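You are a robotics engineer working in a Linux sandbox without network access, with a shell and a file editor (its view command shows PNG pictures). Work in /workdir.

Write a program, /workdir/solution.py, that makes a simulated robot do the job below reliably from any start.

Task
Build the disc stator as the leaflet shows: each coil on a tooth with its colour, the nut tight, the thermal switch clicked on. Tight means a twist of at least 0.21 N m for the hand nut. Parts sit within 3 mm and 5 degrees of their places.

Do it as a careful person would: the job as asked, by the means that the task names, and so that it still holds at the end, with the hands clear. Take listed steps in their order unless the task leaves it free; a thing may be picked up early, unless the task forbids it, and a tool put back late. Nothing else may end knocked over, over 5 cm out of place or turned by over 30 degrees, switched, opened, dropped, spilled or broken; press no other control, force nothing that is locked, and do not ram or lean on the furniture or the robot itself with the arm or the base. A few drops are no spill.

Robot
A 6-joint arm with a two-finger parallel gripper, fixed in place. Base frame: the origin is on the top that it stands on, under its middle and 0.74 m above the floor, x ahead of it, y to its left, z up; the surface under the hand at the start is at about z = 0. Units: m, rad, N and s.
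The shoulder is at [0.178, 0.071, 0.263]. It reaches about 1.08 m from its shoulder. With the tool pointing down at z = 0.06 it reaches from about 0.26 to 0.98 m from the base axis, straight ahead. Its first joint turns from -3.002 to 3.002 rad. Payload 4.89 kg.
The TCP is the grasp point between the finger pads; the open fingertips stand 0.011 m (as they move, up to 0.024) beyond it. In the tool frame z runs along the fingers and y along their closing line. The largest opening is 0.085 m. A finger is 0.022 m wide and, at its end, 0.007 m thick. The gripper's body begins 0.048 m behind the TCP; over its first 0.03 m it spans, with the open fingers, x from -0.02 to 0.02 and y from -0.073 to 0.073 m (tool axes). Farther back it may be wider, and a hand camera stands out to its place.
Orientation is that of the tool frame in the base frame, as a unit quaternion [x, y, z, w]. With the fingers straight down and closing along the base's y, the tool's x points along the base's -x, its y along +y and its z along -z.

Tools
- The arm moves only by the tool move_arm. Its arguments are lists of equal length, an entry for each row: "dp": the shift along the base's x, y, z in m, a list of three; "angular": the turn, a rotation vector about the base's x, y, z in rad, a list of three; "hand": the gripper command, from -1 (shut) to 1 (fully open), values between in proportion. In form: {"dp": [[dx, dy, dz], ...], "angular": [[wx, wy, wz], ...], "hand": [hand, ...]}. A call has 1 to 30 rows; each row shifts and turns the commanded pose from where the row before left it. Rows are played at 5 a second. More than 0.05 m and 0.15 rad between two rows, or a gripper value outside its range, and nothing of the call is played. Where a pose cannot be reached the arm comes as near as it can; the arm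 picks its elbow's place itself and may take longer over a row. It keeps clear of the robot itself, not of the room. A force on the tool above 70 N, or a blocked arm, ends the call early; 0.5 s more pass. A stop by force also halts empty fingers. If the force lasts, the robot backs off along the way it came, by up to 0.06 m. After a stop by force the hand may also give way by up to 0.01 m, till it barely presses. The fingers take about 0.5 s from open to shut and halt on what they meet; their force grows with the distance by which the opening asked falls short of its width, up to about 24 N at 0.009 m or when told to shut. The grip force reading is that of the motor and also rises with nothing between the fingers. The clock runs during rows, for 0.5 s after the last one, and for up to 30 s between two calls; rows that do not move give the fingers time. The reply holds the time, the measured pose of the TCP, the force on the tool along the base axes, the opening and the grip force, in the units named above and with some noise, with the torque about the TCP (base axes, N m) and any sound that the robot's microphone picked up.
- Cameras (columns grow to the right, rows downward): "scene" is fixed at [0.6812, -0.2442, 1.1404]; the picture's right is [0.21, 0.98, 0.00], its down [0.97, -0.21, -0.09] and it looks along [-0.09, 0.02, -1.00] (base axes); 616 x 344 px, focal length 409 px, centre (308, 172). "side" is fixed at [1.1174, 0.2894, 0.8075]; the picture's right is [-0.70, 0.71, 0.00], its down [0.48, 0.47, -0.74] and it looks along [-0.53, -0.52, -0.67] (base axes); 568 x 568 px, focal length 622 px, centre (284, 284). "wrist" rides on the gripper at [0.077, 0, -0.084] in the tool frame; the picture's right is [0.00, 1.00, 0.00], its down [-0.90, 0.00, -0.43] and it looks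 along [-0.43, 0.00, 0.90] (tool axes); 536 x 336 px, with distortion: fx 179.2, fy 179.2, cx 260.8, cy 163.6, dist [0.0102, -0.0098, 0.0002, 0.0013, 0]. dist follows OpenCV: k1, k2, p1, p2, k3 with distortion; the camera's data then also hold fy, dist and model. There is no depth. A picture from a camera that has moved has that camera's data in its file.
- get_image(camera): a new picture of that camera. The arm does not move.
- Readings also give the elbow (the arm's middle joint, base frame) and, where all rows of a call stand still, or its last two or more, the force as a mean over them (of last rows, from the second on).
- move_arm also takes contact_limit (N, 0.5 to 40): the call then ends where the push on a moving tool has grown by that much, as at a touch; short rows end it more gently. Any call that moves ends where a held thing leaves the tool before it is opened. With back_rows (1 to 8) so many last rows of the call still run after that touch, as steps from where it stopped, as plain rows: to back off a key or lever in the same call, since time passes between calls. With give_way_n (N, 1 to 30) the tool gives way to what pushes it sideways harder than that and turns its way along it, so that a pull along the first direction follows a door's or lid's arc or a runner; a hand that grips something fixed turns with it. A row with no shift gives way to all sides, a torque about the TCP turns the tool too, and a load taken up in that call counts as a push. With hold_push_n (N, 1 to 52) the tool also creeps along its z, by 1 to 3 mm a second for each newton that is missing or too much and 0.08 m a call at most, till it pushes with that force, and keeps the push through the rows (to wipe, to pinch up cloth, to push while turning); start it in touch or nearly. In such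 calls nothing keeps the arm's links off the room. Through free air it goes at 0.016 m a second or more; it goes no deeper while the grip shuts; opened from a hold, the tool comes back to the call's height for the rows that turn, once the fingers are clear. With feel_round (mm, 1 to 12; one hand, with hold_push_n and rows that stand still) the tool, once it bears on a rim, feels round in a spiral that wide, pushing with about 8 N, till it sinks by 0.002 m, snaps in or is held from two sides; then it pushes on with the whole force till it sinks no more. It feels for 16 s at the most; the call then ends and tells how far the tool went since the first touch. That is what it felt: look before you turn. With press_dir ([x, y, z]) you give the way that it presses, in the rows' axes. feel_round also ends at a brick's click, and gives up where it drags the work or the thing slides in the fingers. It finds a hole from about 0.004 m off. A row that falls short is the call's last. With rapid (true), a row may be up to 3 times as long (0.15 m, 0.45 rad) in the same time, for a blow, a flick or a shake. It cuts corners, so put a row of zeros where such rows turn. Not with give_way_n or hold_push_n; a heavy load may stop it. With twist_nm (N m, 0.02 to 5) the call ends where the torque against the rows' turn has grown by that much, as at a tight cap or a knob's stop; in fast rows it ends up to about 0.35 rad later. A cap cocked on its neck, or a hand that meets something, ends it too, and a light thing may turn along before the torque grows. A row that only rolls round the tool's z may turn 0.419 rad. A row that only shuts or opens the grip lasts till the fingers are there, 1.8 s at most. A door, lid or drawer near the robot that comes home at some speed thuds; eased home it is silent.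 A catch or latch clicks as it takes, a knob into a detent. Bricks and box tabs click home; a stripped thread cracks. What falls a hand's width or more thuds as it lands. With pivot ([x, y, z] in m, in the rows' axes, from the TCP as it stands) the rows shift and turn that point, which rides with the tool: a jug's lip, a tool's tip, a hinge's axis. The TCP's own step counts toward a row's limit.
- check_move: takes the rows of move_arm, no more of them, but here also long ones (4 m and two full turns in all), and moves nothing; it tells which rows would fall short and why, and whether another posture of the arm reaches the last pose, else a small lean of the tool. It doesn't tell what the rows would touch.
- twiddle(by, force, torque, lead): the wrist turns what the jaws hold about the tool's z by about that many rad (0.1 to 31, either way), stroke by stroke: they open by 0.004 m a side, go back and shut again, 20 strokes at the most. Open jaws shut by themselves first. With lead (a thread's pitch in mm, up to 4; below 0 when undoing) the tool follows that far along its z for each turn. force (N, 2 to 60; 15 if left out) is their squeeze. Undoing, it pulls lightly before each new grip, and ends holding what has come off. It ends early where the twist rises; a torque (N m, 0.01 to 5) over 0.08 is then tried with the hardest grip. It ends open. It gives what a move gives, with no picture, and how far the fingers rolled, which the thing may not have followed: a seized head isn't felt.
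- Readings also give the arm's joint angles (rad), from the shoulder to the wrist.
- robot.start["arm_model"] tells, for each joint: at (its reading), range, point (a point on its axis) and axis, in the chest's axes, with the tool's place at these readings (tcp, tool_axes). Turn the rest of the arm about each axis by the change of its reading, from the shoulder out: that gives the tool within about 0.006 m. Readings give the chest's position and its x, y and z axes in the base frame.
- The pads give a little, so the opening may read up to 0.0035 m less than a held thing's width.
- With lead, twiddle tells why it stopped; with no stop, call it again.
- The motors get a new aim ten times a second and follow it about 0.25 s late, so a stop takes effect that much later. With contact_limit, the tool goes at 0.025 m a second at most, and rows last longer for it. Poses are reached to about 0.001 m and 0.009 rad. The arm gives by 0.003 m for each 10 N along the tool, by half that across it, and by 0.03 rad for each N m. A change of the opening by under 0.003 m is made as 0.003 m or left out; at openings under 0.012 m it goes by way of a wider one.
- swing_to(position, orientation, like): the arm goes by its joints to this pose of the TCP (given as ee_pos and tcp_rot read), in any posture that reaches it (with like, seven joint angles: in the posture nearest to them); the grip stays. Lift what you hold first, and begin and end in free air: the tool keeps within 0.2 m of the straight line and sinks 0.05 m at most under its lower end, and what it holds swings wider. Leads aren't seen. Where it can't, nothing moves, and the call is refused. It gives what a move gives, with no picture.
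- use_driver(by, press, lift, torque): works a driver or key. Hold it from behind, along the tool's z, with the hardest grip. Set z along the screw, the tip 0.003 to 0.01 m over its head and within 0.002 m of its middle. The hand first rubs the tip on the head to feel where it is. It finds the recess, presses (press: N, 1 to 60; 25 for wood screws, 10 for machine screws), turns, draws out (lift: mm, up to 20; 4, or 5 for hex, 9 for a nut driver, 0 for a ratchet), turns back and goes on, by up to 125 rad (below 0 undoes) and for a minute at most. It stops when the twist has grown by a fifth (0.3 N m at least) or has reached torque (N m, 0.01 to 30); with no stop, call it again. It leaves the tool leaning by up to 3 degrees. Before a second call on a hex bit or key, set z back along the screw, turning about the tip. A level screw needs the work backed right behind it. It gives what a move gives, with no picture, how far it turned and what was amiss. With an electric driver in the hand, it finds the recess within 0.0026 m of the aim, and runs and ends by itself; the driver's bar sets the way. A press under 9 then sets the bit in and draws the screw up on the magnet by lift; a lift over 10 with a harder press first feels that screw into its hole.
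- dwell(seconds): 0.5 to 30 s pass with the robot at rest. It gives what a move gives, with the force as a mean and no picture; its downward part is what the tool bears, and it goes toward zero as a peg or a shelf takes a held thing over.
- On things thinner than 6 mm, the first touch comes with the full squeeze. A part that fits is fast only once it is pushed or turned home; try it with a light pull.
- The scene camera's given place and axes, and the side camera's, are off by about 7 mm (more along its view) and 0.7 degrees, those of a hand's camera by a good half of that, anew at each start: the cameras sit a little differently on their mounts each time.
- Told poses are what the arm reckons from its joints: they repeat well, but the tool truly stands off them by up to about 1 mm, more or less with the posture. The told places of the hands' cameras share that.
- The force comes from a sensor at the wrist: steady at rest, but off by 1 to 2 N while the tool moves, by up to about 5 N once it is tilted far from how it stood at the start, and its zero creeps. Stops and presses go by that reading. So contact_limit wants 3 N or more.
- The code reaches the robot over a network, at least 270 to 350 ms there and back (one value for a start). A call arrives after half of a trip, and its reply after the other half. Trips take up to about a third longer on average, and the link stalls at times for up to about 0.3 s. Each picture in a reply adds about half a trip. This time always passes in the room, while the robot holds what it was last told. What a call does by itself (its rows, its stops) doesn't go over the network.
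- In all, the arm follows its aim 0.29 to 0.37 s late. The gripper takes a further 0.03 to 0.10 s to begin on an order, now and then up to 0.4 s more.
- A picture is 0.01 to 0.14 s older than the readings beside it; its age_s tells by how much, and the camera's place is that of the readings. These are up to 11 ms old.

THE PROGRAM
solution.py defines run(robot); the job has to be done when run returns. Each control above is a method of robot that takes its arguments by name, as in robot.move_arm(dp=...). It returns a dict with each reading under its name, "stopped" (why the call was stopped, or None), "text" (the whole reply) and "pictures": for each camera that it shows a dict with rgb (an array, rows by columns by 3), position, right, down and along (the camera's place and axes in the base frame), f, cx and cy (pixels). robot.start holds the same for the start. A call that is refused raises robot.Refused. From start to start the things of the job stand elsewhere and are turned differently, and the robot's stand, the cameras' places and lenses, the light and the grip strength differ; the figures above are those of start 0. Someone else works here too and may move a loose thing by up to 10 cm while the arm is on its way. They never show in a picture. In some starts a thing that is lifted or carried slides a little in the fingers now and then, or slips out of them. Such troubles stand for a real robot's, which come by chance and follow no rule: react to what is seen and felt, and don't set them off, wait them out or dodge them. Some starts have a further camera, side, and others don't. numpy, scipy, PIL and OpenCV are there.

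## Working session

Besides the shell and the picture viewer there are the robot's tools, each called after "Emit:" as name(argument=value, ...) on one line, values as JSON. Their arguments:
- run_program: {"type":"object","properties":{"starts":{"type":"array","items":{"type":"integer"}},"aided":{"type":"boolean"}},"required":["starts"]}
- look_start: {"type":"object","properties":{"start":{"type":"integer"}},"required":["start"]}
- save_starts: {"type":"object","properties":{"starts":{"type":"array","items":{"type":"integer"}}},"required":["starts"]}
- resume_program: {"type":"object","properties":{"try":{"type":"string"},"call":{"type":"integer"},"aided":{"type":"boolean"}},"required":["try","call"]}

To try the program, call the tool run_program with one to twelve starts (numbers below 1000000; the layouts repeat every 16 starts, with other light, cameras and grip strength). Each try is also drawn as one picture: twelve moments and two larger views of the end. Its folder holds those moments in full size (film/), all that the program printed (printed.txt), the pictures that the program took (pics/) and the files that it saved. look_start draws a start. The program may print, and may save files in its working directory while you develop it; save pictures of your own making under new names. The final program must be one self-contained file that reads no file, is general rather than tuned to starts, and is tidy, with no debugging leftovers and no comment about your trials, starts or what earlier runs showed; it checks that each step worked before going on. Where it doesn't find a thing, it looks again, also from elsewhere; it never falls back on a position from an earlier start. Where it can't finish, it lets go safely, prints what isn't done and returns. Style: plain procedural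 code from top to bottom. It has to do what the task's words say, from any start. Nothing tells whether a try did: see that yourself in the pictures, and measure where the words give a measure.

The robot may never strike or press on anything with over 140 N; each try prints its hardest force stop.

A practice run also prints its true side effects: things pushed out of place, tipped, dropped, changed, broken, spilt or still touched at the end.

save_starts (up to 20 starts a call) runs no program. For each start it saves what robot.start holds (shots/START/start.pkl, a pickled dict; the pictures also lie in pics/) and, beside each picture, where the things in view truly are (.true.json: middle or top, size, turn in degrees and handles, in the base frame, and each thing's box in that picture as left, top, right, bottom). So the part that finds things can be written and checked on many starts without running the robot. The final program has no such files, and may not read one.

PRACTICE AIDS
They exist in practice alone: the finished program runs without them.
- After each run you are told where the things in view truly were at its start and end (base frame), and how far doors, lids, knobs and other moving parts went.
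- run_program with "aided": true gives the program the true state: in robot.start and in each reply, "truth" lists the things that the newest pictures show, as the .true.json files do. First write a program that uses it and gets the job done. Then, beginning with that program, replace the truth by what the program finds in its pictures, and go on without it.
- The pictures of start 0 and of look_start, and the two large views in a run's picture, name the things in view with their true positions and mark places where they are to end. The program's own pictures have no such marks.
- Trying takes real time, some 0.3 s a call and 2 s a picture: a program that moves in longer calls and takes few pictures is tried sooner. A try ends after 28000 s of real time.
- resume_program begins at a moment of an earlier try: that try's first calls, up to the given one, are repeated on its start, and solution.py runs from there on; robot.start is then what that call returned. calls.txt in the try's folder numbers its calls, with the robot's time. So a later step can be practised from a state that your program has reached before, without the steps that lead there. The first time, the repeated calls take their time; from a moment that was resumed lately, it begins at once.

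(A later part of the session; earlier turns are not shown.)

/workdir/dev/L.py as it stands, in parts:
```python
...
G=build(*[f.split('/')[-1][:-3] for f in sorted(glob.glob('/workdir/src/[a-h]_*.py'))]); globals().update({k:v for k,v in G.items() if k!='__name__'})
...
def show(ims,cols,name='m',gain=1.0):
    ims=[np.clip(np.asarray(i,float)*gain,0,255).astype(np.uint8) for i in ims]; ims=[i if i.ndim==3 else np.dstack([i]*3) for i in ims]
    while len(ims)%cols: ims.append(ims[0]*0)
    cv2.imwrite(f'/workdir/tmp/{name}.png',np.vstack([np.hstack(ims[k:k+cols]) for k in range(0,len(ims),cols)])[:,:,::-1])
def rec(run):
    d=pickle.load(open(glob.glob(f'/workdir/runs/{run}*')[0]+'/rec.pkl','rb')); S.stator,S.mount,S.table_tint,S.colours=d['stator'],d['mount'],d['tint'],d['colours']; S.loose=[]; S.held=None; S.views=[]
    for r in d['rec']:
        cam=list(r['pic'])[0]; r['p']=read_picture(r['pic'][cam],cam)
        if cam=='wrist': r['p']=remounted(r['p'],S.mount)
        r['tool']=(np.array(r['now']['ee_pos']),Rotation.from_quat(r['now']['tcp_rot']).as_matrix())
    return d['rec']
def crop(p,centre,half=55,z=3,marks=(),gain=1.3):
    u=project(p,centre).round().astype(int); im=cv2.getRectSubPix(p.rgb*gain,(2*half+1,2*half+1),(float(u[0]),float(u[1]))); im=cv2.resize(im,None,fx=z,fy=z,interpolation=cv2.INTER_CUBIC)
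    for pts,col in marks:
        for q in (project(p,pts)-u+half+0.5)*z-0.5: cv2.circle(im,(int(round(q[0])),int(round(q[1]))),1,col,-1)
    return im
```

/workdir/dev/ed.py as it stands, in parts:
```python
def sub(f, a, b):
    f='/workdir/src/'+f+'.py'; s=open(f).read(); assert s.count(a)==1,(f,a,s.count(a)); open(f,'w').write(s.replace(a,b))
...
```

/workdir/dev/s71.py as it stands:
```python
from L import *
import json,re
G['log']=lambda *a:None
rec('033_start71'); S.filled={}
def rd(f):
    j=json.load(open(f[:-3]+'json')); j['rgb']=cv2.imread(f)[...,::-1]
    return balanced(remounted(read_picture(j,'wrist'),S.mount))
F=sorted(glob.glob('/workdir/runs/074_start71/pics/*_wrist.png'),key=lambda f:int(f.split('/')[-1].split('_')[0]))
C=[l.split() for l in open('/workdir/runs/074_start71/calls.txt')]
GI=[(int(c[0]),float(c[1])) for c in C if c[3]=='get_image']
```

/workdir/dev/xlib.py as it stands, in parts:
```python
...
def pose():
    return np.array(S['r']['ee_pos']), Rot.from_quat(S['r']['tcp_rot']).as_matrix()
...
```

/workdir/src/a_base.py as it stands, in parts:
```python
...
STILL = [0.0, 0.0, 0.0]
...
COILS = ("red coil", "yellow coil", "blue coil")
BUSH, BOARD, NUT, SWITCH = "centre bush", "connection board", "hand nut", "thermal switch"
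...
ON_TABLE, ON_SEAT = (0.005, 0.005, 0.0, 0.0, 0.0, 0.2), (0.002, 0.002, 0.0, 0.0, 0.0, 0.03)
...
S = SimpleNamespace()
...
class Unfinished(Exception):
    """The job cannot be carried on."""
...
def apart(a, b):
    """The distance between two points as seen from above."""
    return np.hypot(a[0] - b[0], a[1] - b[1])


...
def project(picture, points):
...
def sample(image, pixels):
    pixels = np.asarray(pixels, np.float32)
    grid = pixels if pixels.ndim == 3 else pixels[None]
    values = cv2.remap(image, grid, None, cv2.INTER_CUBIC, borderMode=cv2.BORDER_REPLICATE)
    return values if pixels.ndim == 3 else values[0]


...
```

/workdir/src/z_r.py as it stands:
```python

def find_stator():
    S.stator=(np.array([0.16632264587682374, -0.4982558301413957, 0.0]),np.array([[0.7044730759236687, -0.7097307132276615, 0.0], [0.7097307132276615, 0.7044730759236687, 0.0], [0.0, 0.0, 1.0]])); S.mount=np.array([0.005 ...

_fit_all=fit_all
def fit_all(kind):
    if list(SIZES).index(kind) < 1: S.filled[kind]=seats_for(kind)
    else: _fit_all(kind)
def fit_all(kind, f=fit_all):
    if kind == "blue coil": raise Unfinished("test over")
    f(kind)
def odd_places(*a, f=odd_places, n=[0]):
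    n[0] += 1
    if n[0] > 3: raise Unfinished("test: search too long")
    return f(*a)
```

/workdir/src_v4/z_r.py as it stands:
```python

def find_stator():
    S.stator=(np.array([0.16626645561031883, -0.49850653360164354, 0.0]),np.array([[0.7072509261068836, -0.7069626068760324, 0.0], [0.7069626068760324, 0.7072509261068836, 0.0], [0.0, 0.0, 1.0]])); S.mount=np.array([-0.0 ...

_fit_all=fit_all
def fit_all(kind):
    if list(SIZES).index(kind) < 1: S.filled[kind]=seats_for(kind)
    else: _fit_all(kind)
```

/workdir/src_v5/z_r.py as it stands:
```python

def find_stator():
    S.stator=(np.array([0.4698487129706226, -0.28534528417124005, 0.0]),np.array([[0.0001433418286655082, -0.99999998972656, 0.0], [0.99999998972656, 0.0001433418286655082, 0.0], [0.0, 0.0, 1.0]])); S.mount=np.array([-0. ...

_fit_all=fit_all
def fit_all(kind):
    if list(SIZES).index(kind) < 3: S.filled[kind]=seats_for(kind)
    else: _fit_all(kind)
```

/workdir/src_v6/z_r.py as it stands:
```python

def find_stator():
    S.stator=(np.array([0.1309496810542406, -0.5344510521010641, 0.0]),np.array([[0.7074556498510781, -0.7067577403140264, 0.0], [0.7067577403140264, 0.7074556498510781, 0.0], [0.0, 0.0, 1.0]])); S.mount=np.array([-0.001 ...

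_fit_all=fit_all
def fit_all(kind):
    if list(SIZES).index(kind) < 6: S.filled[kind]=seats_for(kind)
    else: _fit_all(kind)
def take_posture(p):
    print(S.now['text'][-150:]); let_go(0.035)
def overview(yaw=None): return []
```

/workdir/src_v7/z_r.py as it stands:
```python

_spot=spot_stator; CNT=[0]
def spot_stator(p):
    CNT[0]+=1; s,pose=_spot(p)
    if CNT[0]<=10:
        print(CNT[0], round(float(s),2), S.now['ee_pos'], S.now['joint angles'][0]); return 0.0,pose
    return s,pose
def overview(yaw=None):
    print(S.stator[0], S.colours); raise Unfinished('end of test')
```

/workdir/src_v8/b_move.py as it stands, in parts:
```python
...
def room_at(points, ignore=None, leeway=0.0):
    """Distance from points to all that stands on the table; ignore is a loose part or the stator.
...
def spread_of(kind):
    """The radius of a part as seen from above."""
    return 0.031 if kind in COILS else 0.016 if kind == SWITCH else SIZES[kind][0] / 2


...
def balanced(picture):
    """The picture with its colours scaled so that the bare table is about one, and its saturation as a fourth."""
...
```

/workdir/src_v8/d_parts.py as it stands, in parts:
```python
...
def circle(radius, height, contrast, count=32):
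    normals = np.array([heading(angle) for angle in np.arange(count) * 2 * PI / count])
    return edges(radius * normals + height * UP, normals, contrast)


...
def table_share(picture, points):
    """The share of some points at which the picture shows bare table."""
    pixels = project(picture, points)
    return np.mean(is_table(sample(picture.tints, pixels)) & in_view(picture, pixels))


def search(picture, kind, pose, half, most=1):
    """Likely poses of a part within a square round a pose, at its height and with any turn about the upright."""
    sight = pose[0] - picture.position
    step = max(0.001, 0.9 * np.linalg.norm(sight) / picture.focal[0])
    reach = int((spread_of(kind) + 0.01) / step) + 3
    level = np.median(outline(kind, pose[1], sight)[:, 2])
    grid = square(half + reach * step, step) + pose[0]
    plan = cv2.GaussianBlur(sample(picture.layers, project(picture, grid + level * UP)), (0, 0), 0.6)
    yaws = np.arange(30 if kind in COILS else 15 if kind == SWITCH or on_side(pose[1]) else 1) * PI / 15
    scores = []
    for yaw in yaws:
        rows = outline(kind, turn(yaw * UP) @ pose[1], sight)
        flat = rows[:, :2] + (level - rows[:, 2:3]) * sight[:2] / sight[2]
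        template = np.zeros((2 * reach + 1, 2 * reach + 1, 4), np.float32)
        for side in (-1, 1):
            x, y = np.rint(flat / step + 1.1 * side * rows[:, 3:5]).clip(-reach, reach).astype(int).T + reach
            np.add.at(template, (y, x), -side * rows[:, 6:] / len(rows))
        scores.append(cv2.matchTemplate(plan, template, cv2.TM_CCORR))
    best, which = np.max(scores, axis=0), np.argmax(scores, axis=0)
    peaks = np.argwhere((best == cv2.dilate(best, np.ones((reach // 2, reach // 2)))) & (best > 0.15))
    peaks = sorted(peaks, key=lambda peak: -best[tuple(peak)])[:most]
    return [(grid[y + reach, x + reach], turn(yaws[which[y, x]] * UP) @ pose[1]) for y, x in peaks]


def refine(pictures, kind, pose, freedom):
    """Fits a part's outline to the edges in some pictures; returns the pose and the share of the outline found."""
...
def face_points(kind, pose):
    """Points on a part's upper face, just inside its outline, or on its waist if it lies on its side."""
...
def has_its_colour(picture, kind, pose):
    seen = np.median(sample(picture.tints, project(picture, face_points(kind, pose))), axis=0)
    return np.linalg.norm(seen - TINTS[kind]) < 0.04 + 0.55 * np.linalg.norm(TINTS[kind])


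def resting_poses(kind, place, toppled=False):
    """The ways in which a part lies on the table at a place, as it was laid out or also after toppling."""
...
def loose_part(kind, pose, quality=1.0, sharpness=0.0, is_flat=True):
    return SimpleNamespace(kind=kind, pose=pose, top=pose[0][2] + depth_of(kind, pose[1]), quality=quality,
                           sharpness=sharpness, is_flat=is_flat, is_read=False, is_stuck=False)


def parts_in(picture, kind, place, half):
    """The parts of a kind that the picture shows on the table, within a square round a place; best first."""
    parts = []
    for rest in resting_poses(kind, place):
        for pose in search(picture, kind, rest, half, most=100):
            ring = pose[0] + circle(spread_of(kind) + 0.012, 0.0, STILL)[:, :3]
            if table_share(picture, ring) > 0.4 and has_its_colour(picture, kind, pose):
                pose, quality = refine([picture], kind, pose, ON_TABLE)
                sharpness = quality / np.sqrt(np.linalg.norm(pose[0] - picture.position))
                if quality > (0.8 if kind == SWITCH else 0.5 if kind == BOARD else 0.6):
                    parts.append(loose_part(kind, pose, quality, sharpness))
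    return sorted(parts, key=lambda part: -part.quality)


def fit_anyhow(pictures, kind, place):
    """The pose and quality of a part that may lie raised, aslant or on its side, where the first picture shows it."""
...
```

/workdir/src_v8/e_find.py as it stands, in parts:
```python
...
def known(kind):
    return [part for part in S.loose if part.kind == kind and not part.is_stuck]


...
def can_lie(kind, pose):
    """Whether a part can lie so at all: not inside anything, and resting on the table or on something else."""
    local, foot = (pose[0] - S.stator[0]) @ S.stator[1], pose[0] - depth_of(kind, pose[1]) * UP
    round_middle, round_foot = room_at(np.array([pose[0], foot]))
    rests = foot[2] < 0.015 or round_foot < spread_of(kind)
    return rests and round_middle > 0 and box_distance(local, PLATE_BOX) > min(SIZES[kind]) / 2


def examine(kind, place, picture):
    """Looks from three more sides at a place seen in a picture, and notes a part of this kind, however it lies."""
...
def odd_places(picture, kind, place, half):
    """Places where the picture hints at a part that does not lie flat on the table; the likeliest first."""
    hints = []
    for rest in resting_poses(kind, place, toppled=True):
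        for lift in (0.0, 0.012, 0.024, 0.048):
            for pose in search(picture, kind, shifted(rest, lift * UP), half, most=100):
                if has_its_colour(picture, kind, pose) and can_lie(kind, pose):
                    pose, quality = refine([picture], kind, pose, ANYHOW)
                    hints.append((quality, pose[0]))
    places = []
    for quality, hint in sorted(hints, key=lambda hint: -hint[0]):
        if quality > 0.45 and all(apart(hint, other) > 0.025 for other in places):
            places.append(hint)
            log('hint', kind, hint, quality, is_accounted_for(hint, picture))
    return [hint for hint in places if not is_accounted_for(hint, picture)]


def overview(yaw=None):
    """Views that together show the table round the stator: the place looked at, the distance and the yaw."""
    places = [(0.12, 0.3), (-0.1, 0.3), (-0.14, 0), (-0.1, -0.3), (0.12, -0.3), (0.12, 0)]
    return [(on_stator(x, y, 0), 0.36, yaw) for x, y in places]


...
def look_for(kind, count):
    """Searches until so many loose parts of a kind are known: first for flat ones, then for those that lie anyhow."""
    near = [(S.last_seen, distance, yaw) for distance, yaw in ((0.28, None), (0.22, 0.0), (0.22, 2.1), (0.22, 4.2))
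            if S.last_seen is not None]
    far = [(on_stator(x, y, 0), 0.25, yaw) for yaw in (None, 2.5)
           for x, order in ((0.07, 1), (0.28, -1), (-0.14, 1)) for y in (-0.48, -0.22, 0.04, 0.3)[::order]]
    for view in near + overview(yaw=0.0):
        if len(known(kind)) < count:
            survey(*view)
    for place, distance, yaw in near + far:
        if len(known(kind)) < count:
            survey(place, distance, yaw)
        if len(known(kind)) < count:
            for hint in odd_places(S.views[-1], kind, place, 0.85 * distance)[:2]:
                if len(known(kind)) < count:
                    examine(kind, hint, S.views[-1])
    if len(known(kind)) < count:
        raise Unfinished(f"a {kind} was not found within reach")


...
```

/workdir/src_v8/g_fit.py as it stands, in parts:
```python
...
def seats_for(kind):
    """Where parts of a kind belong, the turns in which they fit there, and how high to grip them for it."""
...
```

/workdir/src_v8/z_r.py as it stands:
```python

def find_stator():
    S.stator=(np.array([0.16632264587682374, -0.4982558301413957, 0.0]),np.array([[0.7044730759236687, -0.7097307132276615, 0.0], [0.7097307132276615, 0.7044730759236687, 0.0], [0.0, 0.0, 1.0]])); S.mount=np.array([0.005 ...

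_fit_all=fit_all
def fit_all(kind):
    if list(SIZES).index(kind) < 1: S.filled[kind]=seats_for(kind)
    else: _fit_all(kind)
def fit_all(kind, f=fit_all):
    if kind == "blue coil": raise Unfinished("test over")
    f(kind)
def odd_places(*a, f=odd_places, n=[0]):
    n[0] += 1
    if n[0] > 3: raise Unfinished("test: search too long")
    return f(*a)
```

View /workdir/tmp/m.png

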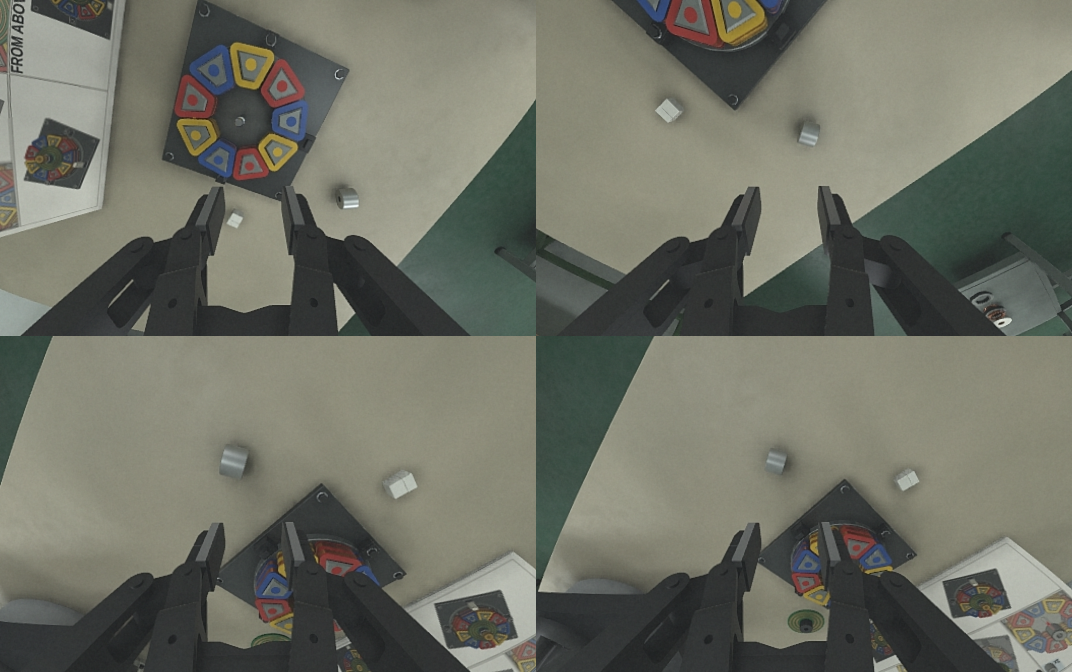

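```bash
cd /workdir/dev; cat > h71.py <<'EOF'
from s71 import *
G['log']=lambda *a: None
for k in list(range(72,84))+[144,145,146,219,220,221]:
    p=rd(F[k])
    for kind in (SWITCH,BUSH,NUT):
        for part in parts_in(p,kind,np.array([0.3,-0.38,0]),0.14):
            pts=project(p,face_points(kind,part.pose))
            print(k,kind,part.pose[0],'q %.2f'%part.quality,part.pose[1][2],np.median(sample(p.tints,pts),axis=0),np.percentile(sample(p.layers,pts)[:,1],[10,50,90]))
EOF
time python3 h71.py
```

```text
73 thermal switch [ 0.36  -0.395  0.013] q 0.85 [0. 0. 1.] [-0.059  0.1  ] [1.014 1.207 1.288]
73 thermal switch [ 0.362 -0.394  0.01 ] q 0.82 [-1.  0.  0.] [-0.051  0.097] [1.022 1.193 1.293]
74 thermal switch [ 0.359 -0.396  0.01 ] q 0.95 [-1.  0.  0.] [-0.058  0.101] [0.96  1.108 1.221]
76 thermal switch [ 0.36  -0.388  0.007] q 1.10 [-0.  1.  0.] [-0.057  0.101] [1.003 1.242 1.67 ]
144 thermal switch [ 0.36  -0.397  0.01 ] q 0.93 [-1.  0.  0.] [-0.058  0.096] [0.923 1.025 1.155]
219 thermal switch [ 0.359 -0.396  0.01 ] q 0.93 [-1.  0.  0.] [-0.056  0.097] [0.979 1.078 1.207]
221 thermal switch [ 0.356 -0.391  0.007] q 0.93 [-0.  1.  0.] [-0.056  0.098] [0.854 1.069 1.362]
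real	0m17.133s
user	0m16.827s
sys	0m0.201s
```

```bash
cd /workdir/dev; cat ed.py; cat ../mk.sh; cat ../src/z_log.py; cat ../runs/074_start189/printed.txt ../runs/074_start189/calls.txt; grep -n "S.filled" ../src/[a-h]_*.py
```

```text
def sub(f, a, b):
    f='/workdir/src/'+f+'.py'; s=open(f).read(); assert s.count(a)==1,(f,a,s.count(a)); open(f,'w').write(s.replace(a,b))
def cut(f, a, b, new):
    f='/workdir/src/'+f+'.py'; s=open(f).read(); i=s.index(a); j=s.index(b,i) if b else len(s); open(f,'w').write(s[:i]+new+s[j:])
#!/bin/bash
cd /workdir/src
if [ "$1" = final ]; then cat [a-h]_*.py | grep -v '^ *log(' > ../solution.py; else cat [a-h]_*.py z_log.py $1 > ../solution.py; fi
python3 -c "compile(open('/workdir/solution.py').read(),'s','exec')"; wc -l ../solution.py


import pickle
np.set_printoptions(precision=4, suppress=True, linewidth=200)
LOG = open('log.txt', 'w'); REC = []; TRUTH = {}
def fmt(x):
    if isinstance(x, (float, np.floating)): return f'{x:.4g}'
    if isinstance(x, np.ndarray) and x.ndim == 1: return '[' + ' '.join(f'{v:.4f}'.rstrip('0') if abs(x).max() < 1.2 else f'{v:.2f}' for v in x) + ']'
    if isinstance(x, (list, tuple)): return '(' + ' '.join(fmt(v) for v in x) + ')'
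    return str(x).replace('\n', '')
def log(*a):
    print(f"{S.now['clock']:.0f} c{Spy.n} p{len(REC)-1}", *[fmt(x) for x in a], file=LOG, flush=True)
class Spy:
    n = 0
    def __init__(self, r): self.r = r; self.start = r.start; self.Refused = r.Refused
    def __getattr__(self, name):
        def call(**k):
            rep = getattr(self.r, name)(**k); Spy.n += 1
            if name == 'get_image':
                import inspect
                REC.append(dict(pic=rep['pictures'], truth=rep.get('truth'), now={a: b for a, b in S.now.items() if a not in ('pictures', 'truth')}, held=None if S.held is None else dict(vars(S.held)), by=[f.function for f in inspect.stack()[2:6]]))
            elif name == 'move_arm' and (rep['stopped'] and not any(o in k for o in ('contact_limit', 'twist_nm', 'hold_push_n')) or 'heard' in rep['text'] or 'out of reach' in rep['text']):
                log('!!', rep['stopped'], [l for l in rep['text'].split('\n') if 'heard' in l or 'reach' in l], np.array(rep['ee_pos']))
            elif name == 'check_move' and rep.get('would fall short'): log('short', str(rep['would fall short'])[:150])
            return rep
        return call
real_run = run
def run(robot):
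    try:
        real_run(Spy(robot))
    finally:
        pickle.dump(dict(rec=REC, **{a: getattr(S, b, None) for a, b in (('stator', 'stator'), ('mount', 'mount'), ('tint', 'table_tint'), ('colours', 'colours'))}), open('rec.pkl', 'wb'))
Stopped: the arm found no way into the posture that it needs. Not done: red coil, yellow coil, blue coil, centre bush, connection board, hand nut, thermal switch.
1 1.5 s move_arm
../src/e_find.py:31:    taken = S.loose + sum(S.filled.values(), [])
../src/g_fit.py:38:    S.filled[kind] = [seat for is_filled, seat in seats if is_filled]
../src/g_fit.py:232:    S.held, S.last_seen, S.loose, S.filled, S.views, S.nut_top, S.is_clicked = None, None, [], {}, [], UP, False
```

```bash
cd /workdir/dev; python3 - <<'EOF'
from ed import *
sub('e_find','''def overview(yaw=None):''','''def is_doubtful(part):
    """Whether more parts of its kind are known than there are: a part that lies oddly may pass for another."""
    alike = [other for other in S.loose if other.kind == part.kind] + S.filled.get(part.kind, [])
    return len(alike) > len(seats_for(part.kind))


def examine_odd_places(kind, count, place, half):
    """Examines the likeliest odd places in the last picture, also those where a doubtful part is noted."""
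    doubtful = [part for part in S.loose if is_doubtful(part)]
    S.loose = [part for part in S.loose if not is_doubtful(part)]
    for hint in odd_places(S.views[-1], kind, place, half)[:2]:
        if len(known(kind)) < count:
            examine(kind, hint, S.views[-1])
    S.loose += [part for part in doubtful if room_at(part.pose[0][None])[0] > 0]


def overview(yaw=None):''')
sub('e_find','''            for hint in odd_places(S.views[-1], kind, place, 0.85 * distance)[:2]:
                if len(known(kind)) < count:
                    examine(kind, hint, S.views[-1])
''','''            examine_odd_places(kind, count, place, 0.85 * distance)
''')
EOF
cat > h71.py <<'EOF'
from s71 import *
G['log']=lambda *a: None
P=[rd(F[k]) for k in (73,74,75,76)]
for k,p in enumerate(P):
    for part in parts_in(p,SWITCH,np.array([0.3,-0.33,0]),0.2): print(k,part.pose[0],part.quality)
sw=[q for q in parts_in(P[0],SWITCH,np.array([0.3,-0.33,0]),0.2) if apart(q.pose[0],[0.36,-0.395])>0.03][0]
for place in (sw.pose[0],np.array([0.356,-0.396,0.017])):
    pose,q=fit_anyhow(P,BUSH,place); print(place,pose[0],q,[has_its_colour(p,BUSH,pose) for p in P])
EOF
time python3 h71.py
```

```text
0 [ 0.36  -0.395  0.013] 0.85
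1 [ 0.359 -0.396  0.01 ] 0.95
3 [ 0.36  -0.388  0.007] 1.1Traceback (most recent call last):
  File "/workdir/dev/h71.py", line 6, in <module>
    sw=[q for q in parts_in(P[0],SWITCH,np.array([0.3,-0.33,0]),0.2) if apart(q.pose[0],[0.36,-0.395])>0.03][0]
       ~~~~~~~~~~~~~~~~~~~~~~~~~~~~~~~~~~~~~~~~~~~~~~~~~~~~~~~~~~~~~~~~~~~~~~~~~~~~~~~~~~~~~~~~~~~~~~~~~~~~~^^^
IndexError: list index out of range

real	0m8.361s
user	0m8.378s
sys	0m0.153s
```

```bash
cd /workdir/dev; cat > h71.py <<'EOF'
from s71 import *
G['log']=lambda *a: None
P=[rd(F[k]) for k in (73,74,75,76)]
def back(p,u,v,z):
    d=p.axes@np.array([(u-p.centre[0])/p.focal[0],(v-p.centre[1])/p.focal[1],1]); return p.position+d*(z-p.position[2])/d[2]
sw=back(P[0],132,110,0.015); print(sw, back(P[1],400,148,0.015))
ims=[]
for k,p in enumerate(P):
    for rest in resting_poses(SWITCH,sw):
        for pose in search(p,SWITCH,rest,0.02,most=2):
            ring = pose[0] + circle(spread_of(SWITCH) + 0.012, 0.0, STILL)[:, :3]
            f,q=refine([p],SWITCH,pose,ON_TABLE)
            print(k,pose[0],table_share(p,ring),has_its_colour(p,SWITCH,pose),np.median(sample(p.tints,project(p,face_points(SWITCH,pose))),axis=0),'%.2f'%q)
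    ims.append(crop(p,sw,40,3))
for place in (sw,np.array([0.356,-0.396,0.017])):
    pose,q=fit_anyhow(P,BUSH,place); print(place,pose[0],q,[has_its_colour(p,BUSH,pose) for p in P])
show(ims,4)
EOF
time python3 h71.py
```

```text
[ 0.323 -0.587  0.015] [ 0.327 -0.586  0.015]
0 [ 0.325 -0.585  0.013] 1.0 True [-0.04   0.061] 0.60
0 [ 0.319 -0.576  0.013] 0.9375 True [-0.039  0.063] 0.95
0 [ 0.322 -0.587  0.01 ] 1.0 True [-0.04   0.058] 0.88
0 [ 0.325 -0.588  0.007] 1.0 True [-0.039  0.063] 1.15
1 [ 0.331 -0.583  0.013] 1.0 True [-0.04   0.064] 0.75
1 [ 0.326 -0.575  0.013] 0.9375 True [-0.039  0.067] 0.93
1 [ 0.325 -0.585  0.01 ] 1.0 True [-0.041  0.066] 0.50
1 [ 0.325 -0.589  0.007] 1.0 True [-0.04   0.065] 1.00
2 [ 0.325 -0.573  0.013] 0.0 True [-0.038  0.063] 0.45
2 [ 0.316 -0.604  0.013] 0.0 False [ 0.003 -0.012] 0.33
2 [ 0.325 -0.582  0.01 ] 0.0 True [-0.039  0.063] 0.38
2 [ 0.323 -0.59   0.007] 0.0 True [-0.039  0.062] 0.80
[ 0.323 -0.587  0.015] [ 0.325 -0.594 -0.002] 0.24479166666666666 [np.True_, np.True_, np.True_, np.False_]
[ 0.356 -0.396  0.017] [ 0.356 -0.395  0.017] 0.4947916666666667 [np.True_, np.True_, np.True_, np.True_]
real	0m15.140s
user	0m15.044s
sys	0m0.130s
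```

View /workdir/tmp/m.png

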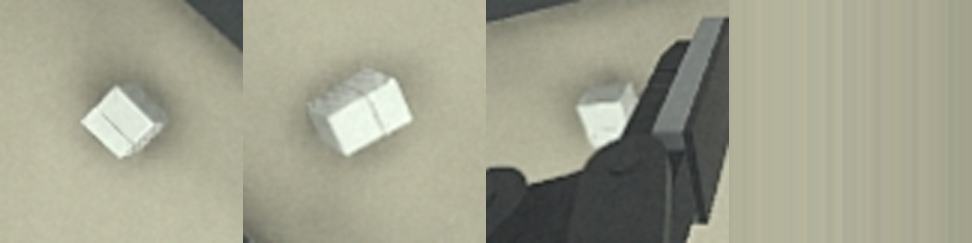

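```bash
cd /workdir; grep -H "examine centre" runs/*/log.txt | awk -F: '{print $1}' | sort | uniq -c; grep -H "examine centre" runs/*/log.txt | grep -v start71 | cut -c1-210 | head -40; grep -l "bush slipped" runs/*/printed.txt
```

```text
     28 runs/034_start65/log.txt
      4 runs/035_start58/log.txt
      3 runs/035_start63/log.txt
      1 runs/035_start65/log.txt
      6 runs/035_start73/log.txt
      3 runs/035_start74/log.txt
      1 runs/035_start75/log.txt
      3 runs/036_start58/log.txt
     18 runs/036_start60/log.txt
      2 runs/036_start65/log.txt
      2 runs/036_start74/log.txt
      2 runs/036_start75/log.txt
     43 runs/036_start76/log.txt
    242 runs/040_start99/log.txt
     15 runs/050_start127/log.txt
runs/034_start65/log.txt:706 c397 p73 examine centre bush [0.4907 -0.3133 0.0017] ([0.4796 -0.293 0.0373] [-0.7199 0.5189 0.461]) 0.5208 (False True False)
runs/034_start65/log.txt:742 c410 p77 examine centre bush [0.7277 -0.2647 0.0151] ([0.7266 -0.2637 0.0165] [0.3658 0.9302 -0.0298]) 0.5417 (True True True)
runs/034_start65/log.txt:787 c430 p83 examine centre bush [0.4993 -0.1978 0.0249] ([0.5014 -0.1872 0.042] [0.6446 0.761 0.0727]) 0.4167 (False False False)
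runs/034_start65/log.txt:815 c440 p86 examine centre bush [0.5523 -0.2366 0.0251] ([0.5718 -0.2469 0.0418] [0.6158 0.7868 0.0408]) 0.3958 (False False False)
runs/034_start65/log.txt:851 c453 p90 examine centre bush [0.7304 -0.2653 0.0225] ([0.7281 -0.2645 0.0187] [0.365 0.9307 -0.0237]) 0.5486 (True True True)
runs/034_start65/log.txt:897 c473 p96 examine centre bush [0.4908 -0.1928 0.0172] ([0.5018 -0.1847 0.0431] [-0.4274 0.9005 -0.0798]) 0.4236 (False False False)
runs/034_start65/log.txt:925 c483 p99 examine centre bush [0.5569 -0.2616 0.0274] ([0.5699 -0.2472 0.0494] [0.566 0.8162 -0.1164]) 0.4514 (False False False)
runs/034_start65/log.txt:961 c496 p103 examine centre bush [0.7255 -0.2646 0.012] ([0.728 -0.2652 0.0205] [0.3977 0.9146 -0.0732]) 0.5417 (True True True)
runs/034_start65/log.txt:1006 c516 p109 examine centre bush [0.497 -0.1974 0.0239] ([0.5022 -0.1846 0.0443] [-0.3659 0.9297 -0.0426]) 0.4306 (False False False)
runs/034_start65/log.txt:1034 c526 p112 examine centre bush [0.5499 -0.2587 0.0157] ([0.572 -0.2463 0.043] [0.6005 0.779 0.1808]) 0.4028 (False False False)
runs/034_start65/log.txt:1070 c539 p116 examine centre bush [0.727 -0.2642 0.0164] ([0.7281 -0.2643 0.021] [0.3762 0.9249 -0.0552]) 0.4931 (True True True)
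runs/034_start65/log.txt:1097 c549 p119 examine centre bush [0.5376 -0.3251 0.026] ([0.5334 -0.3116 0.0447] [-0.4133 0.8776 0.243]) 0.3194 (False False False)
runs/034_start65/log.txt:1132 c561 p123 examine centre bush [0.5836 -0.1451 0.0464] ([0.5587 -0.1453 0.0477] [0.3125 0.9392 -0.1422]) 0.3264 (True True True)
runs/034_start65/log.txt:1167 c574 p127 examine centre bush [0.5616 -0.2872 0.0513] ([0.5591 -0.2829 0.0402] [0.4545 0.8889 0.0579]) 0.4653 (False False False)
runs/034_start65/log.txt:1195 c584 p130 examine centre bush [0.5901 -0.297 0.0822] ([0.5589 -0.2835 0.0449] [0.4443 0.8936 0.0637]) 0.4722 (False False False)
runs/034_start65/log.txt:1275 c616 p140 examine centre bush [1.1199 -0.1412 0.0174] None 0 None
runs/034_start65/log.txt:1312 c629 p144 examine centre bush [0.6102 -0.0895 0.0976] None 0 None
runs/034_start65/log.txt:1351 c645 p149 examine centre bush [0.3371 -0.1005 0.032] ([0.346 -0.1134 0.0295] [0.146 0.0084 -0.9893]) 0.5069 (True True True)
runs/034_start65/log.txt:1405 c672 p155 examine centre bush [0.3386 -0.1217 0.0362] ([0.3579 -0.1148 0.0413] [0.9217 0.3022 0.2434]) 0.2986 (False False False)
runs/034_start65/log.txt:1432 c682 p158 examine centre bush [0.5208 -0.232 0.0608] ([0.5322 -0.2182 0.0521] [0.4033 0.7557 0.5159]) 0.2917 (True True False)
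runs/034_start65/log.txt:1467 c695 p162 examine centre bush [0.4694 -0.2039 0.0425] ([0.4649 -0.2074 0.0396] [-0.7663 0.6424 -0.0097]) 0.4306 (False False False)
runs/034_start65/log.txt:1499 c707 p166 examine centre bush [0.4347 -0.2107 0.0971] ([0.4249 -0.2101 0.0284] [-0.9915 -0.0408 0.1235]) 0.3681 (True True True)
runs/034_start65/log.txt:1526 c717 p169 examine centre bush [0.415 -0.2462 0.0725] ([0.4263 -0.2317 0.0173] [-0.3813 -0.2911 0.8774]) 0.4514 (True True True)
runs/034_start65/log.txt:1562 c730 p173 examine centre bush [0.3418 -0.123 0.0314] ([0.3495 -0.1138 0.0059] [-0.1493 0.0134 0.9887]) 0.5 (True True True)
runs/034_start65/log.txt:1656 c767 p185 examine centre bush [0.4889 -0.1533 0.0404] ([0.5055 -0.1663 0.0411] [-0.2079 0.9759 -0.0662]) 0.4861 (False False False)
runs/034_start65/log.txt:1690 c780 p189 examine centre bush [0.3371 -0.1001 0.0321] ([0.358 -0.1121 0.0402] [0.9331 0.2996 0.1989]) 0.3264 (False False False)
runs/034_start65/log.txt:1723 c794 p193 examine centre bush [-0.0023 0.261 0.0654] None 0 None
runs/034_start65/log.txt:1734 c801 p197 examine centre bush [-0.1525 -0.1014 0.0174] ([-0.1924 -0.0818 -0.013] [0.6845 0.6555 -0.3191]) 0.5694 (True True True)
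runs/035_start58/log.txt:859 c438 p85 examine centre bush [0.619 -0.2969 0.0382] ([0.636 -0.3074 0.0443] [-0.3785 -0.9247 0.0414]) 0.3177 (True True True False)
runs/035_start58/log.txt:897 c448 p88 examine centre bush [0.577 -0.2986 0.0702] ([0.5164 -0.3336 0.0384] [-0.6668 0.7431 0.0564]) 0.4115 (True False False True)
runs/035_start58/log.txt:945 c461 p92 examine centre bush [0.6196 -0.1942 0.0514] ([0.6051 -0.1951 0.0411] [-0.2497 -0.9557 0.1558]) 0.2969 (True True True True)
runs/035_start58/log.txt:982 c471 p95 examine centre bush [0.8043 -0.2225 0.0167] ([0.8052 -0.2223 0.0178] [-0.4791 -0.8769 0.0379]) 0.5104 (True True True True)
runs/035_start63/log.txt:1002 c466 p90 examine centre bush [0.5595 -0.0053 0.0115] ([0.5569 -0.0133 0.0305] [0.9941 -0.0715 0.0818]) 0.3854 (True True True True)
runs/035_start63/log.txt:1040 c479 p94 examine centre bush [0.5645 -0.0142 0.0299] ([0.5577 -0.014 0.0155] [0.1196 0.9926 0.0227]) 0.4271 (True True True True)
runs/035_start63/log.txt:1073 c491 p98 examine centre bush [0.5568 -0.0179 0.0172] ([0.5583 -0.0151 0.0169] [-0.1076 -0.9925 0.0573]) 0.4531 (True True True True)
runs/035_start65/log.txt:775 c405 p79 examine centre bush [0.3468 -0.1013 0.0438] ([0.3459 -0.1074 0.0031] [0.4684 0.4758 0.7445]) 0.6198 (True True True True)
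runs/035_start73/log.txt:979 c470 p98 examine centre bush [0.5232 -0.2139 0.0182] ([0.5046 -0.2171 0.0404] [-0.2501 0.9675 0.0376]) 0.4583 (False False False True)
runs/035_start73/log.txt:1016 c480 p101 examine centre bush [0.6074 -0.289 0.0229] ([0.5913 -0.2882 0.0417] [-0.0167 0.9987 -0.0474]) 0.349 (True True True True)
runs/035_start73/log.txt:1061 c493 p105 examine centre bush [0.5475 -0.3472 0.0283] ([0.5249 -0.3478 0.049] [-0.8954 0.2133 0.3908]) 0.3073 (True False False False)
runs/035_start73/log.txt:1098 c503 p108 examine centre bush [0.4697 -0.3371 0.0311] ([0.4691 -0.3328 0.0401] [0.6861 -0.7275 -0.002]) 0.401 (False True False True)
runs/019_start6/printed.txt
runs/035_start72/printed.txt
runs/037_start83/printed.txt
runs/038_start98/printed.txt
runs/074_start184/printed.txt
runs/074_start71/printed.txt
```

```bash
cd /workdir; python3 dev/shim.py 033_start71 3; cat >> src/z_r.py <<'EOF'
def odd_places(*a, f=odd_places, n=[0]):
    n[0] += 1
    if n[0] > 4: raise Unfinished("test: search too long")
    return f(*a)
EOF
./mk.sh z_r.py
```

```text
1493 ../solution.py
```

Emit:
resume_program(try="074_start71", call=367)

```text
start 71: the program ran to its end; ended at 1224 s after 144 calls; force stops 0; side effects: none; picture: runs/076_start71/film.png
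truly, at the start (base frame, m): red coil middle [0.253, -0.217, 0.012], turned 159.0 degrees; yellow coil middle [0.413, -0.644, 0.012], turned 147.0 degrees; blue coil middle [0.262, -0.698, 0.012], turned 114.0 degrees; red coil middle [0.568, -0.677, 0.012], turned 180.0 degrees; yellow coil middle [0.407, -0.525, 0.012], turned -38.0 degrees; blue coil middle [0.281, -0.361, 0.012], turned -134.0 degrees; red coil middle [0.47, -0.819, 0.012], turned -159.0 degrees; yellow coil middle [-0.195, -0.375, 0.012], turned 89.0 degrees; blue coil middle [0.092, -0.61, 0.012], turned 2.0 degrees; centre bush middle [0.35, -0.419, 0.012], turned 35.0 degrees; connection board middle [-0.042, -0.442, 0.009], turned -131.0 degrees; hand nut middle [-0.006, -0.255, 0.008], turned -130.0 degrees; thermal switch middle [0.323, -0.589, 0.008], turned -143.0 degrees; leaflet middle [-0.006, -0.724, 0.133], turned 135.0 degrees
truly, at the end (base frame, m): red coil middle [0.123, -0.542, 0.034], turned -136.0 degrees; yellow coil middle [0.116, -0.464, 0.034], turned 145.0 degrees; blue coil middle [0.105, -0.504, 0.034], turned -175.0 degrees; red coil middle [0.225, -0.515, 0.034], turned -15.0 degrees; yellow coil middle [0.221, -0.474, 0.034], turned 25.0 degrees; blue coil middle [0.192, -0.443, 0.034], turned 65.0 degrees; red coil middle [0.15, -0.439, 0.034], turned 105.0 degrees; yellow coil middle [0.161, -0.559, 0.034], turned -95.0 degrees; blue coil middle [0.201, -0.548, 0.034], turned -55.0 degrees; centre bush middle [0.355, -0.395, 0.017], turned -17.0 degrees; connection board middle [-0.042, -0.442, 0.009], turned -131.0 degrees; hand nut middle [-0.006, -0.255, 0.008], turned -130.0 degrees; thermal switch middle [0.323, -0.589, 0.008], turned -143.0 degrees
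Stopped: test: search too long. Not done: centre bush, connection board, hand nut, thermal switch.
```

```bash
cd /workdir; cp tmp/final_v8.py solution.py; cut -c1-260 runs/076_start71/log.txt
```

```text
754 c3 p0 parts ((connec [-0.0412 -0.4414 0.009] 0.87) (hand n [-0.0055 -0.2551 0.008] 0.98))
762 c6 p1 parts ((connec [-0.0419 -0.4415 0.009] 1) (hand n [-0.006 -0.255 0.008] 1))
770 c9 p2 parts ((connec [-0.0419 -0.4415 0.009] 1))
779 c12 p3 parts ((therma [0.3229 -0.5882 0.0073] 1))
787 c15 p4 parts ((therma [0.3229 -0.5892 0.0073] 1))
796 c18 p5 parts ((connec [-0.0419 -0.4415 0.009] 1) (hand n [-0.006 -0.255 0.008] 1) (therma [0.3238 -0.5887 0.0073] 1.2) (therma [0.3601 -0.3939 0.013] 0.9))
803 c21 p6 seated centre bush 0.9721
814 c25 p7 parts ((connec [-0.0419 -0.4415 0.009] 1) (hand n [-0.006 -0.255 0.008] 1))
827 c29 p8 parts ((hand n [-0.006 -0.255 0.008] 1) (connec [-0.0421 -0.4416 0.009] 1))
839 c32 p9 parts ((therma [0.3238 -0.5887 0.0073] 1.2) (connec [-0.0421 -0.4416 0.009] 1))
848 c35 p10 parts ((therma [0.3238 -0.5887 0.0073] 1.2))
856 c38 p11 parts ((therma [0.3238 -0.5887 0.0073] 1.2) (therma [0.3601 -0.3939 0.013] 0.9))
865 c41 p12 parts ((hand n [-0.006 -0.255 0.008] 1) (therma [0.3601 -0.3939 0.013] 0.9) (connec [-0.0421 -0.4416 0.009] 1) (therma [0.3241 -0.5886 0.0073] 1.18))
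874 c44 p13 parts ()
874 c44 p13 hint centre bush [0.4339 -0.9086 0.0156] 0.625 False
874 c44 p13 hint centre bush [0.4124 -0.9219 0.017] 0.5833 False
874 c44 p13 hint centre bush [0.4147 -0.6336 0.0302] 0.5 False
901 c54 p16 examine centre bush [0.4339 -0.9086 0.0156] ([0.4583 -0.871 0.0559] [-0.5589 0.8063 -0.1935]) 0.1667 (True False False False)
934 c65 p19 examine centre bush [0.4124 -0.9219 0.017] ([0.4153 -0.9184 0.0225] [-0.4747 0.8794 -0.0371]) 0.2083 (True False False False)
944 c68 p20 parts ((therma [0.3601 -0.3939 0.013] 0.9) (therma [0.3235 -0.5889 0.0073] 1.23))
944 c68 p20 hint centre bush [0.3193 -0.5934 0.0129] 0.6667 False
944 c68 p20 hint centre bush [0.2528 -0.4549 0.0568] 0.6042 False
944 c68 p20 hint centre bush [0.2616 -0.4795 0.0617] 0.5833 False
944 c68 p20 hint centre bush [0.2194 -0.4447 0.0653] 0.5625 False
944 c68 p20 hint centre bush [0.357 -0.388 0.017] 0.5208 False
944 c68 p20 hint centre bush [0.2203 -0.4829 0.0773] 0.4792 True
944 c68 p20 hint centre bush [0.3596 -0.3326 -0.0293] 0.4583 False
978 c78 p23 examine centre bush [0.3193 -0.5934 0.0129] ([0.3209 -0.591 0.0054] [-0.5853 0.8106 -0.017]) 0.4375 (True True True True)
1010 c88 p26 examine centre bush [0.2528 -0.4549 0.0568] ([0.2564 -0.4619 0.0499] [0.875 0.4616 -0.1457]) 0.3125 (False True True True)
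1026 c91 p27 parts ((therma [0.3601 -0.3939 0.013] 0.9))
1026 c91 p27 hint centre bush [0.0155 -0.5999 0.021] 0.6875 False
1026 c91 p27 hint centre bush [0.1024 -0.5131 0.066] 0.6667 False
1026 c91 p27 hint centre bush [0.0571 -0.5616 0.0381] 0.6458 False
1026 c91 p27 hint centre bush [-0.0205 -0.6111 0.0234] 0.5625 False
1026 c91 p27 hint centre bush [-0.0083 -0.5763 0.0432] 0.5417 False
1026 c91 p27 hint centre bush [0.1239 -0.6215 0.0389] 0.5 False
1026 c91 p27 hint centre bush [0.0448 -0.5151 0.0579] 0.5 False
1026 c91 p27 hint centre bush [0.195 -0.4185 0.0575] 0.5 False
1026 c91 p27 hint centre bush [0.1021 -0.5679 0.0674] 0.4792 False
1026 c91 p27 hint centre bush [0.1582 -0.3844 0.0495] 0.4792 False
1026 c91 p27 hint centre bush [0.1543 -0.5512 0.072] 0.4792 True
1026 c91 p27 hint centre bush [0.3612 -0.3859 0.0172] 0.4583 False
1026 c91 p27 hint centre bush [0.1952 -0.2579 0.0205] 0.4583 False
1026 c91 p27 hint centre bush [0.1391 -0.4092 0.0525] 0.4583 False
1061 c101 p30 examine centre bush [0.0155 -0.5999 0.021] ([-0.0011 -0.6162 0.0106] [-0.6754 0.7335 -0.0756]) 0.3698 (True True True True)
1094 c111 p33 examine centre bush [0.1024 -0.5131 0.066] ([0.097 -0.5147 0.0454] [-0.2539 0.9662 -0.0452]) 0.4375 (False True True True)
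1112 c114 p34 parts ((connec [-0.0421 -0.4416 0.009] 1) (hand n [-0.0055 -0.2551 0.008] 0.96))
1112 c114 p34 hint centre bush [-0.1798 -0.1009 0.0645] 0.75 False
1112 c114 p34 hint centre bush [-0.1552 -0.1144 0.0628] 0.5208 False
1112 c114 p34 hint centre bush [-0.1703 -0.1878 0.0091] 0.4792 False
1112 c114 p34 hint centre bush [0.1567 -0.3468 0.044] 0.4792 False
1112 c114 p34 hint centre bush [-0.0228 -0.4123 0.0462] 0.4583 True
1112 c114 p34 hint centre bush [0.0689 -0.3494 0.059] 0.4583 False
1112 c115 p34 short row 15, 16 (row 15: the arm would meet the robot's body; short by 0.024 m and 0.052 rad; no clear posture reaches the last pose from here; it does wit
1163 c127 p37 examine centre bush [-0.1798 -0.1009 0.0645] ([-0.1807 -0.1007 0.059] [0.3479 0.9136 0.2104]) 0.3073 (True False False False)
1163 c128 p37 short row 8 (row 8: the arm would meet the robot's body; short by 0.013 m and 0.07 rad; no clear posture reaches the last pose from here; it does with the t
1197 c139 p40 examine centre bush [-0.1552 -0.1144 0.0628] ([-0.1877 -0.0886 0.028] [0.5114 0.7876 0.3438]) 0.3021 (True False False False)
1216 c143 p41 parts ()
```

```bash
cd /workdir/dev; python3 - <<'EOF'
from ed import *
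sub('d_parts','''def search(picture, kind, pose, half, most=1):''','''def table_round(picture, kind, pose):
    """The share of bare table on a ring round a part."""
    return table_share(picture, pose[0] + circle(spread_of(kind) + 0.012, 0.0, STILL)[:, :3])


def search(picture, kind, pose, half, most=1):''')
sub('d_parts','''            ring = pose[0] + circle(spread_of(kind) + 0.012, 0.0, STILL)[:, :3]
            if table_share(picture, ring) > 0.4 and''','''            if table_round(picture, kind, pose) > 0.4 and''')
sub('e_find','''hints.append((quality, pose[0]))''','''hints.append((quality + 0.3 * table_round(picture, kind, pose) ** 2, pose[0]))''')
sub('e_find','''    rests = foot[2] < 0.015 or round_foot < spread_of(kind)
    return rests and round_middle''','''    rests = foot[2] < 0.015 or round_foot < spread_of(kind)
    return rests and foot[2] > -0.007 and round_middle''')
EOF
cat > h76.py <<'EOF'
from L import *
import re
from multiprocessing import Pool
cv2.setNumThreads(1)
G['log']=lambda *a: None
R=rec('076_start71'); S.filled={k:seats_for(k) for k in COILS}
S.loose=[loose_part(BOARD,(np.array([-0.042,-0.442,0.009]),np.eye(3))),loose_part(NUT,(np.array([-0.006,-0.255,0.008]),np.eye(3)))]
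def one(k):
    p=balanced(R[k]['p']); d=p.axes@np.array([0,-np.sin(0.2),np.cos(0.2)]); place=p.position-d*p.position[2]/d[2]
    return k,place,odd_places(p,BUSH,place,0.85*np.linalg.norm(place-p.position))
with Pool(2) as P:
    for k,place,h in P.map(one,[5,11,12,13,20,27,34]):
        print(k,place,[('BUSH' if apart(x,[0.355,-0.395])<0.025 else 'switch' if apart(x,[0.323,-0.589])<0.045 else tuple(np.round(x,2).tolist())) for x in h[:6]])
EOF
time python3 h76.py; grep -h "examine" ../runs/*/log.txt | grep -v None | wc -l
```

```text
5 [ 0.253 -0.405  0.   ] ['switch', 'BUSH', 'switch', (0.38, -0.4, -0.03), (0.17, -0.37, 0.07), (0.5, -0.68, 0.03)]
11 [ 0.462 -0.633  0.   ] ['BUSH', (0.2, -0.86, 0.02), (0.28, -0.41, -0.0), 'switch', (0.22, -0.85, 0.01), (0.24, -0.37, 0.03)]
12 [ 0.25  -0.418  0.   ] ['BUSH', 'switch', (0.06, -0.64, 0.04), (0.06, -0.59, 0.0), (0.3, -0.48, 0.05), (0.24, -0.55, 0.09)]
13 [ 0.554 -0.792  0.   ] [(0.41, -0.63, 0.01), (0.41, -0.92, 0.02), (0.46, -0.89, 0.02), (0.55, -0.95, 0.06), (0.44, -0.67, 0.01)]
20 [ 0.366 -0.599  0.   ] ['switch', (0.26, -0.48, 0.07), 'BUSH', (0.16, -0.6, 0.04), (0.21, -0.63, 0.06), (0.27, -0.5, 0.08)]
27 [ 0.184 -0.415  0.   ] [(0.09, -0.61, 0.01), (0.16, -0.39, 0.07), (-0.0, -0.62, 0.02), (0.02, -0.6, 0.03), (0.1, -0.51, 0.07), 'BUSH']
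34 [ 0.007 -0.231  0.   ] [(0.16, -0.35, 0.04)]
623
real	0m17.717s
user	0m31.466s
sys	0m0.548s
```

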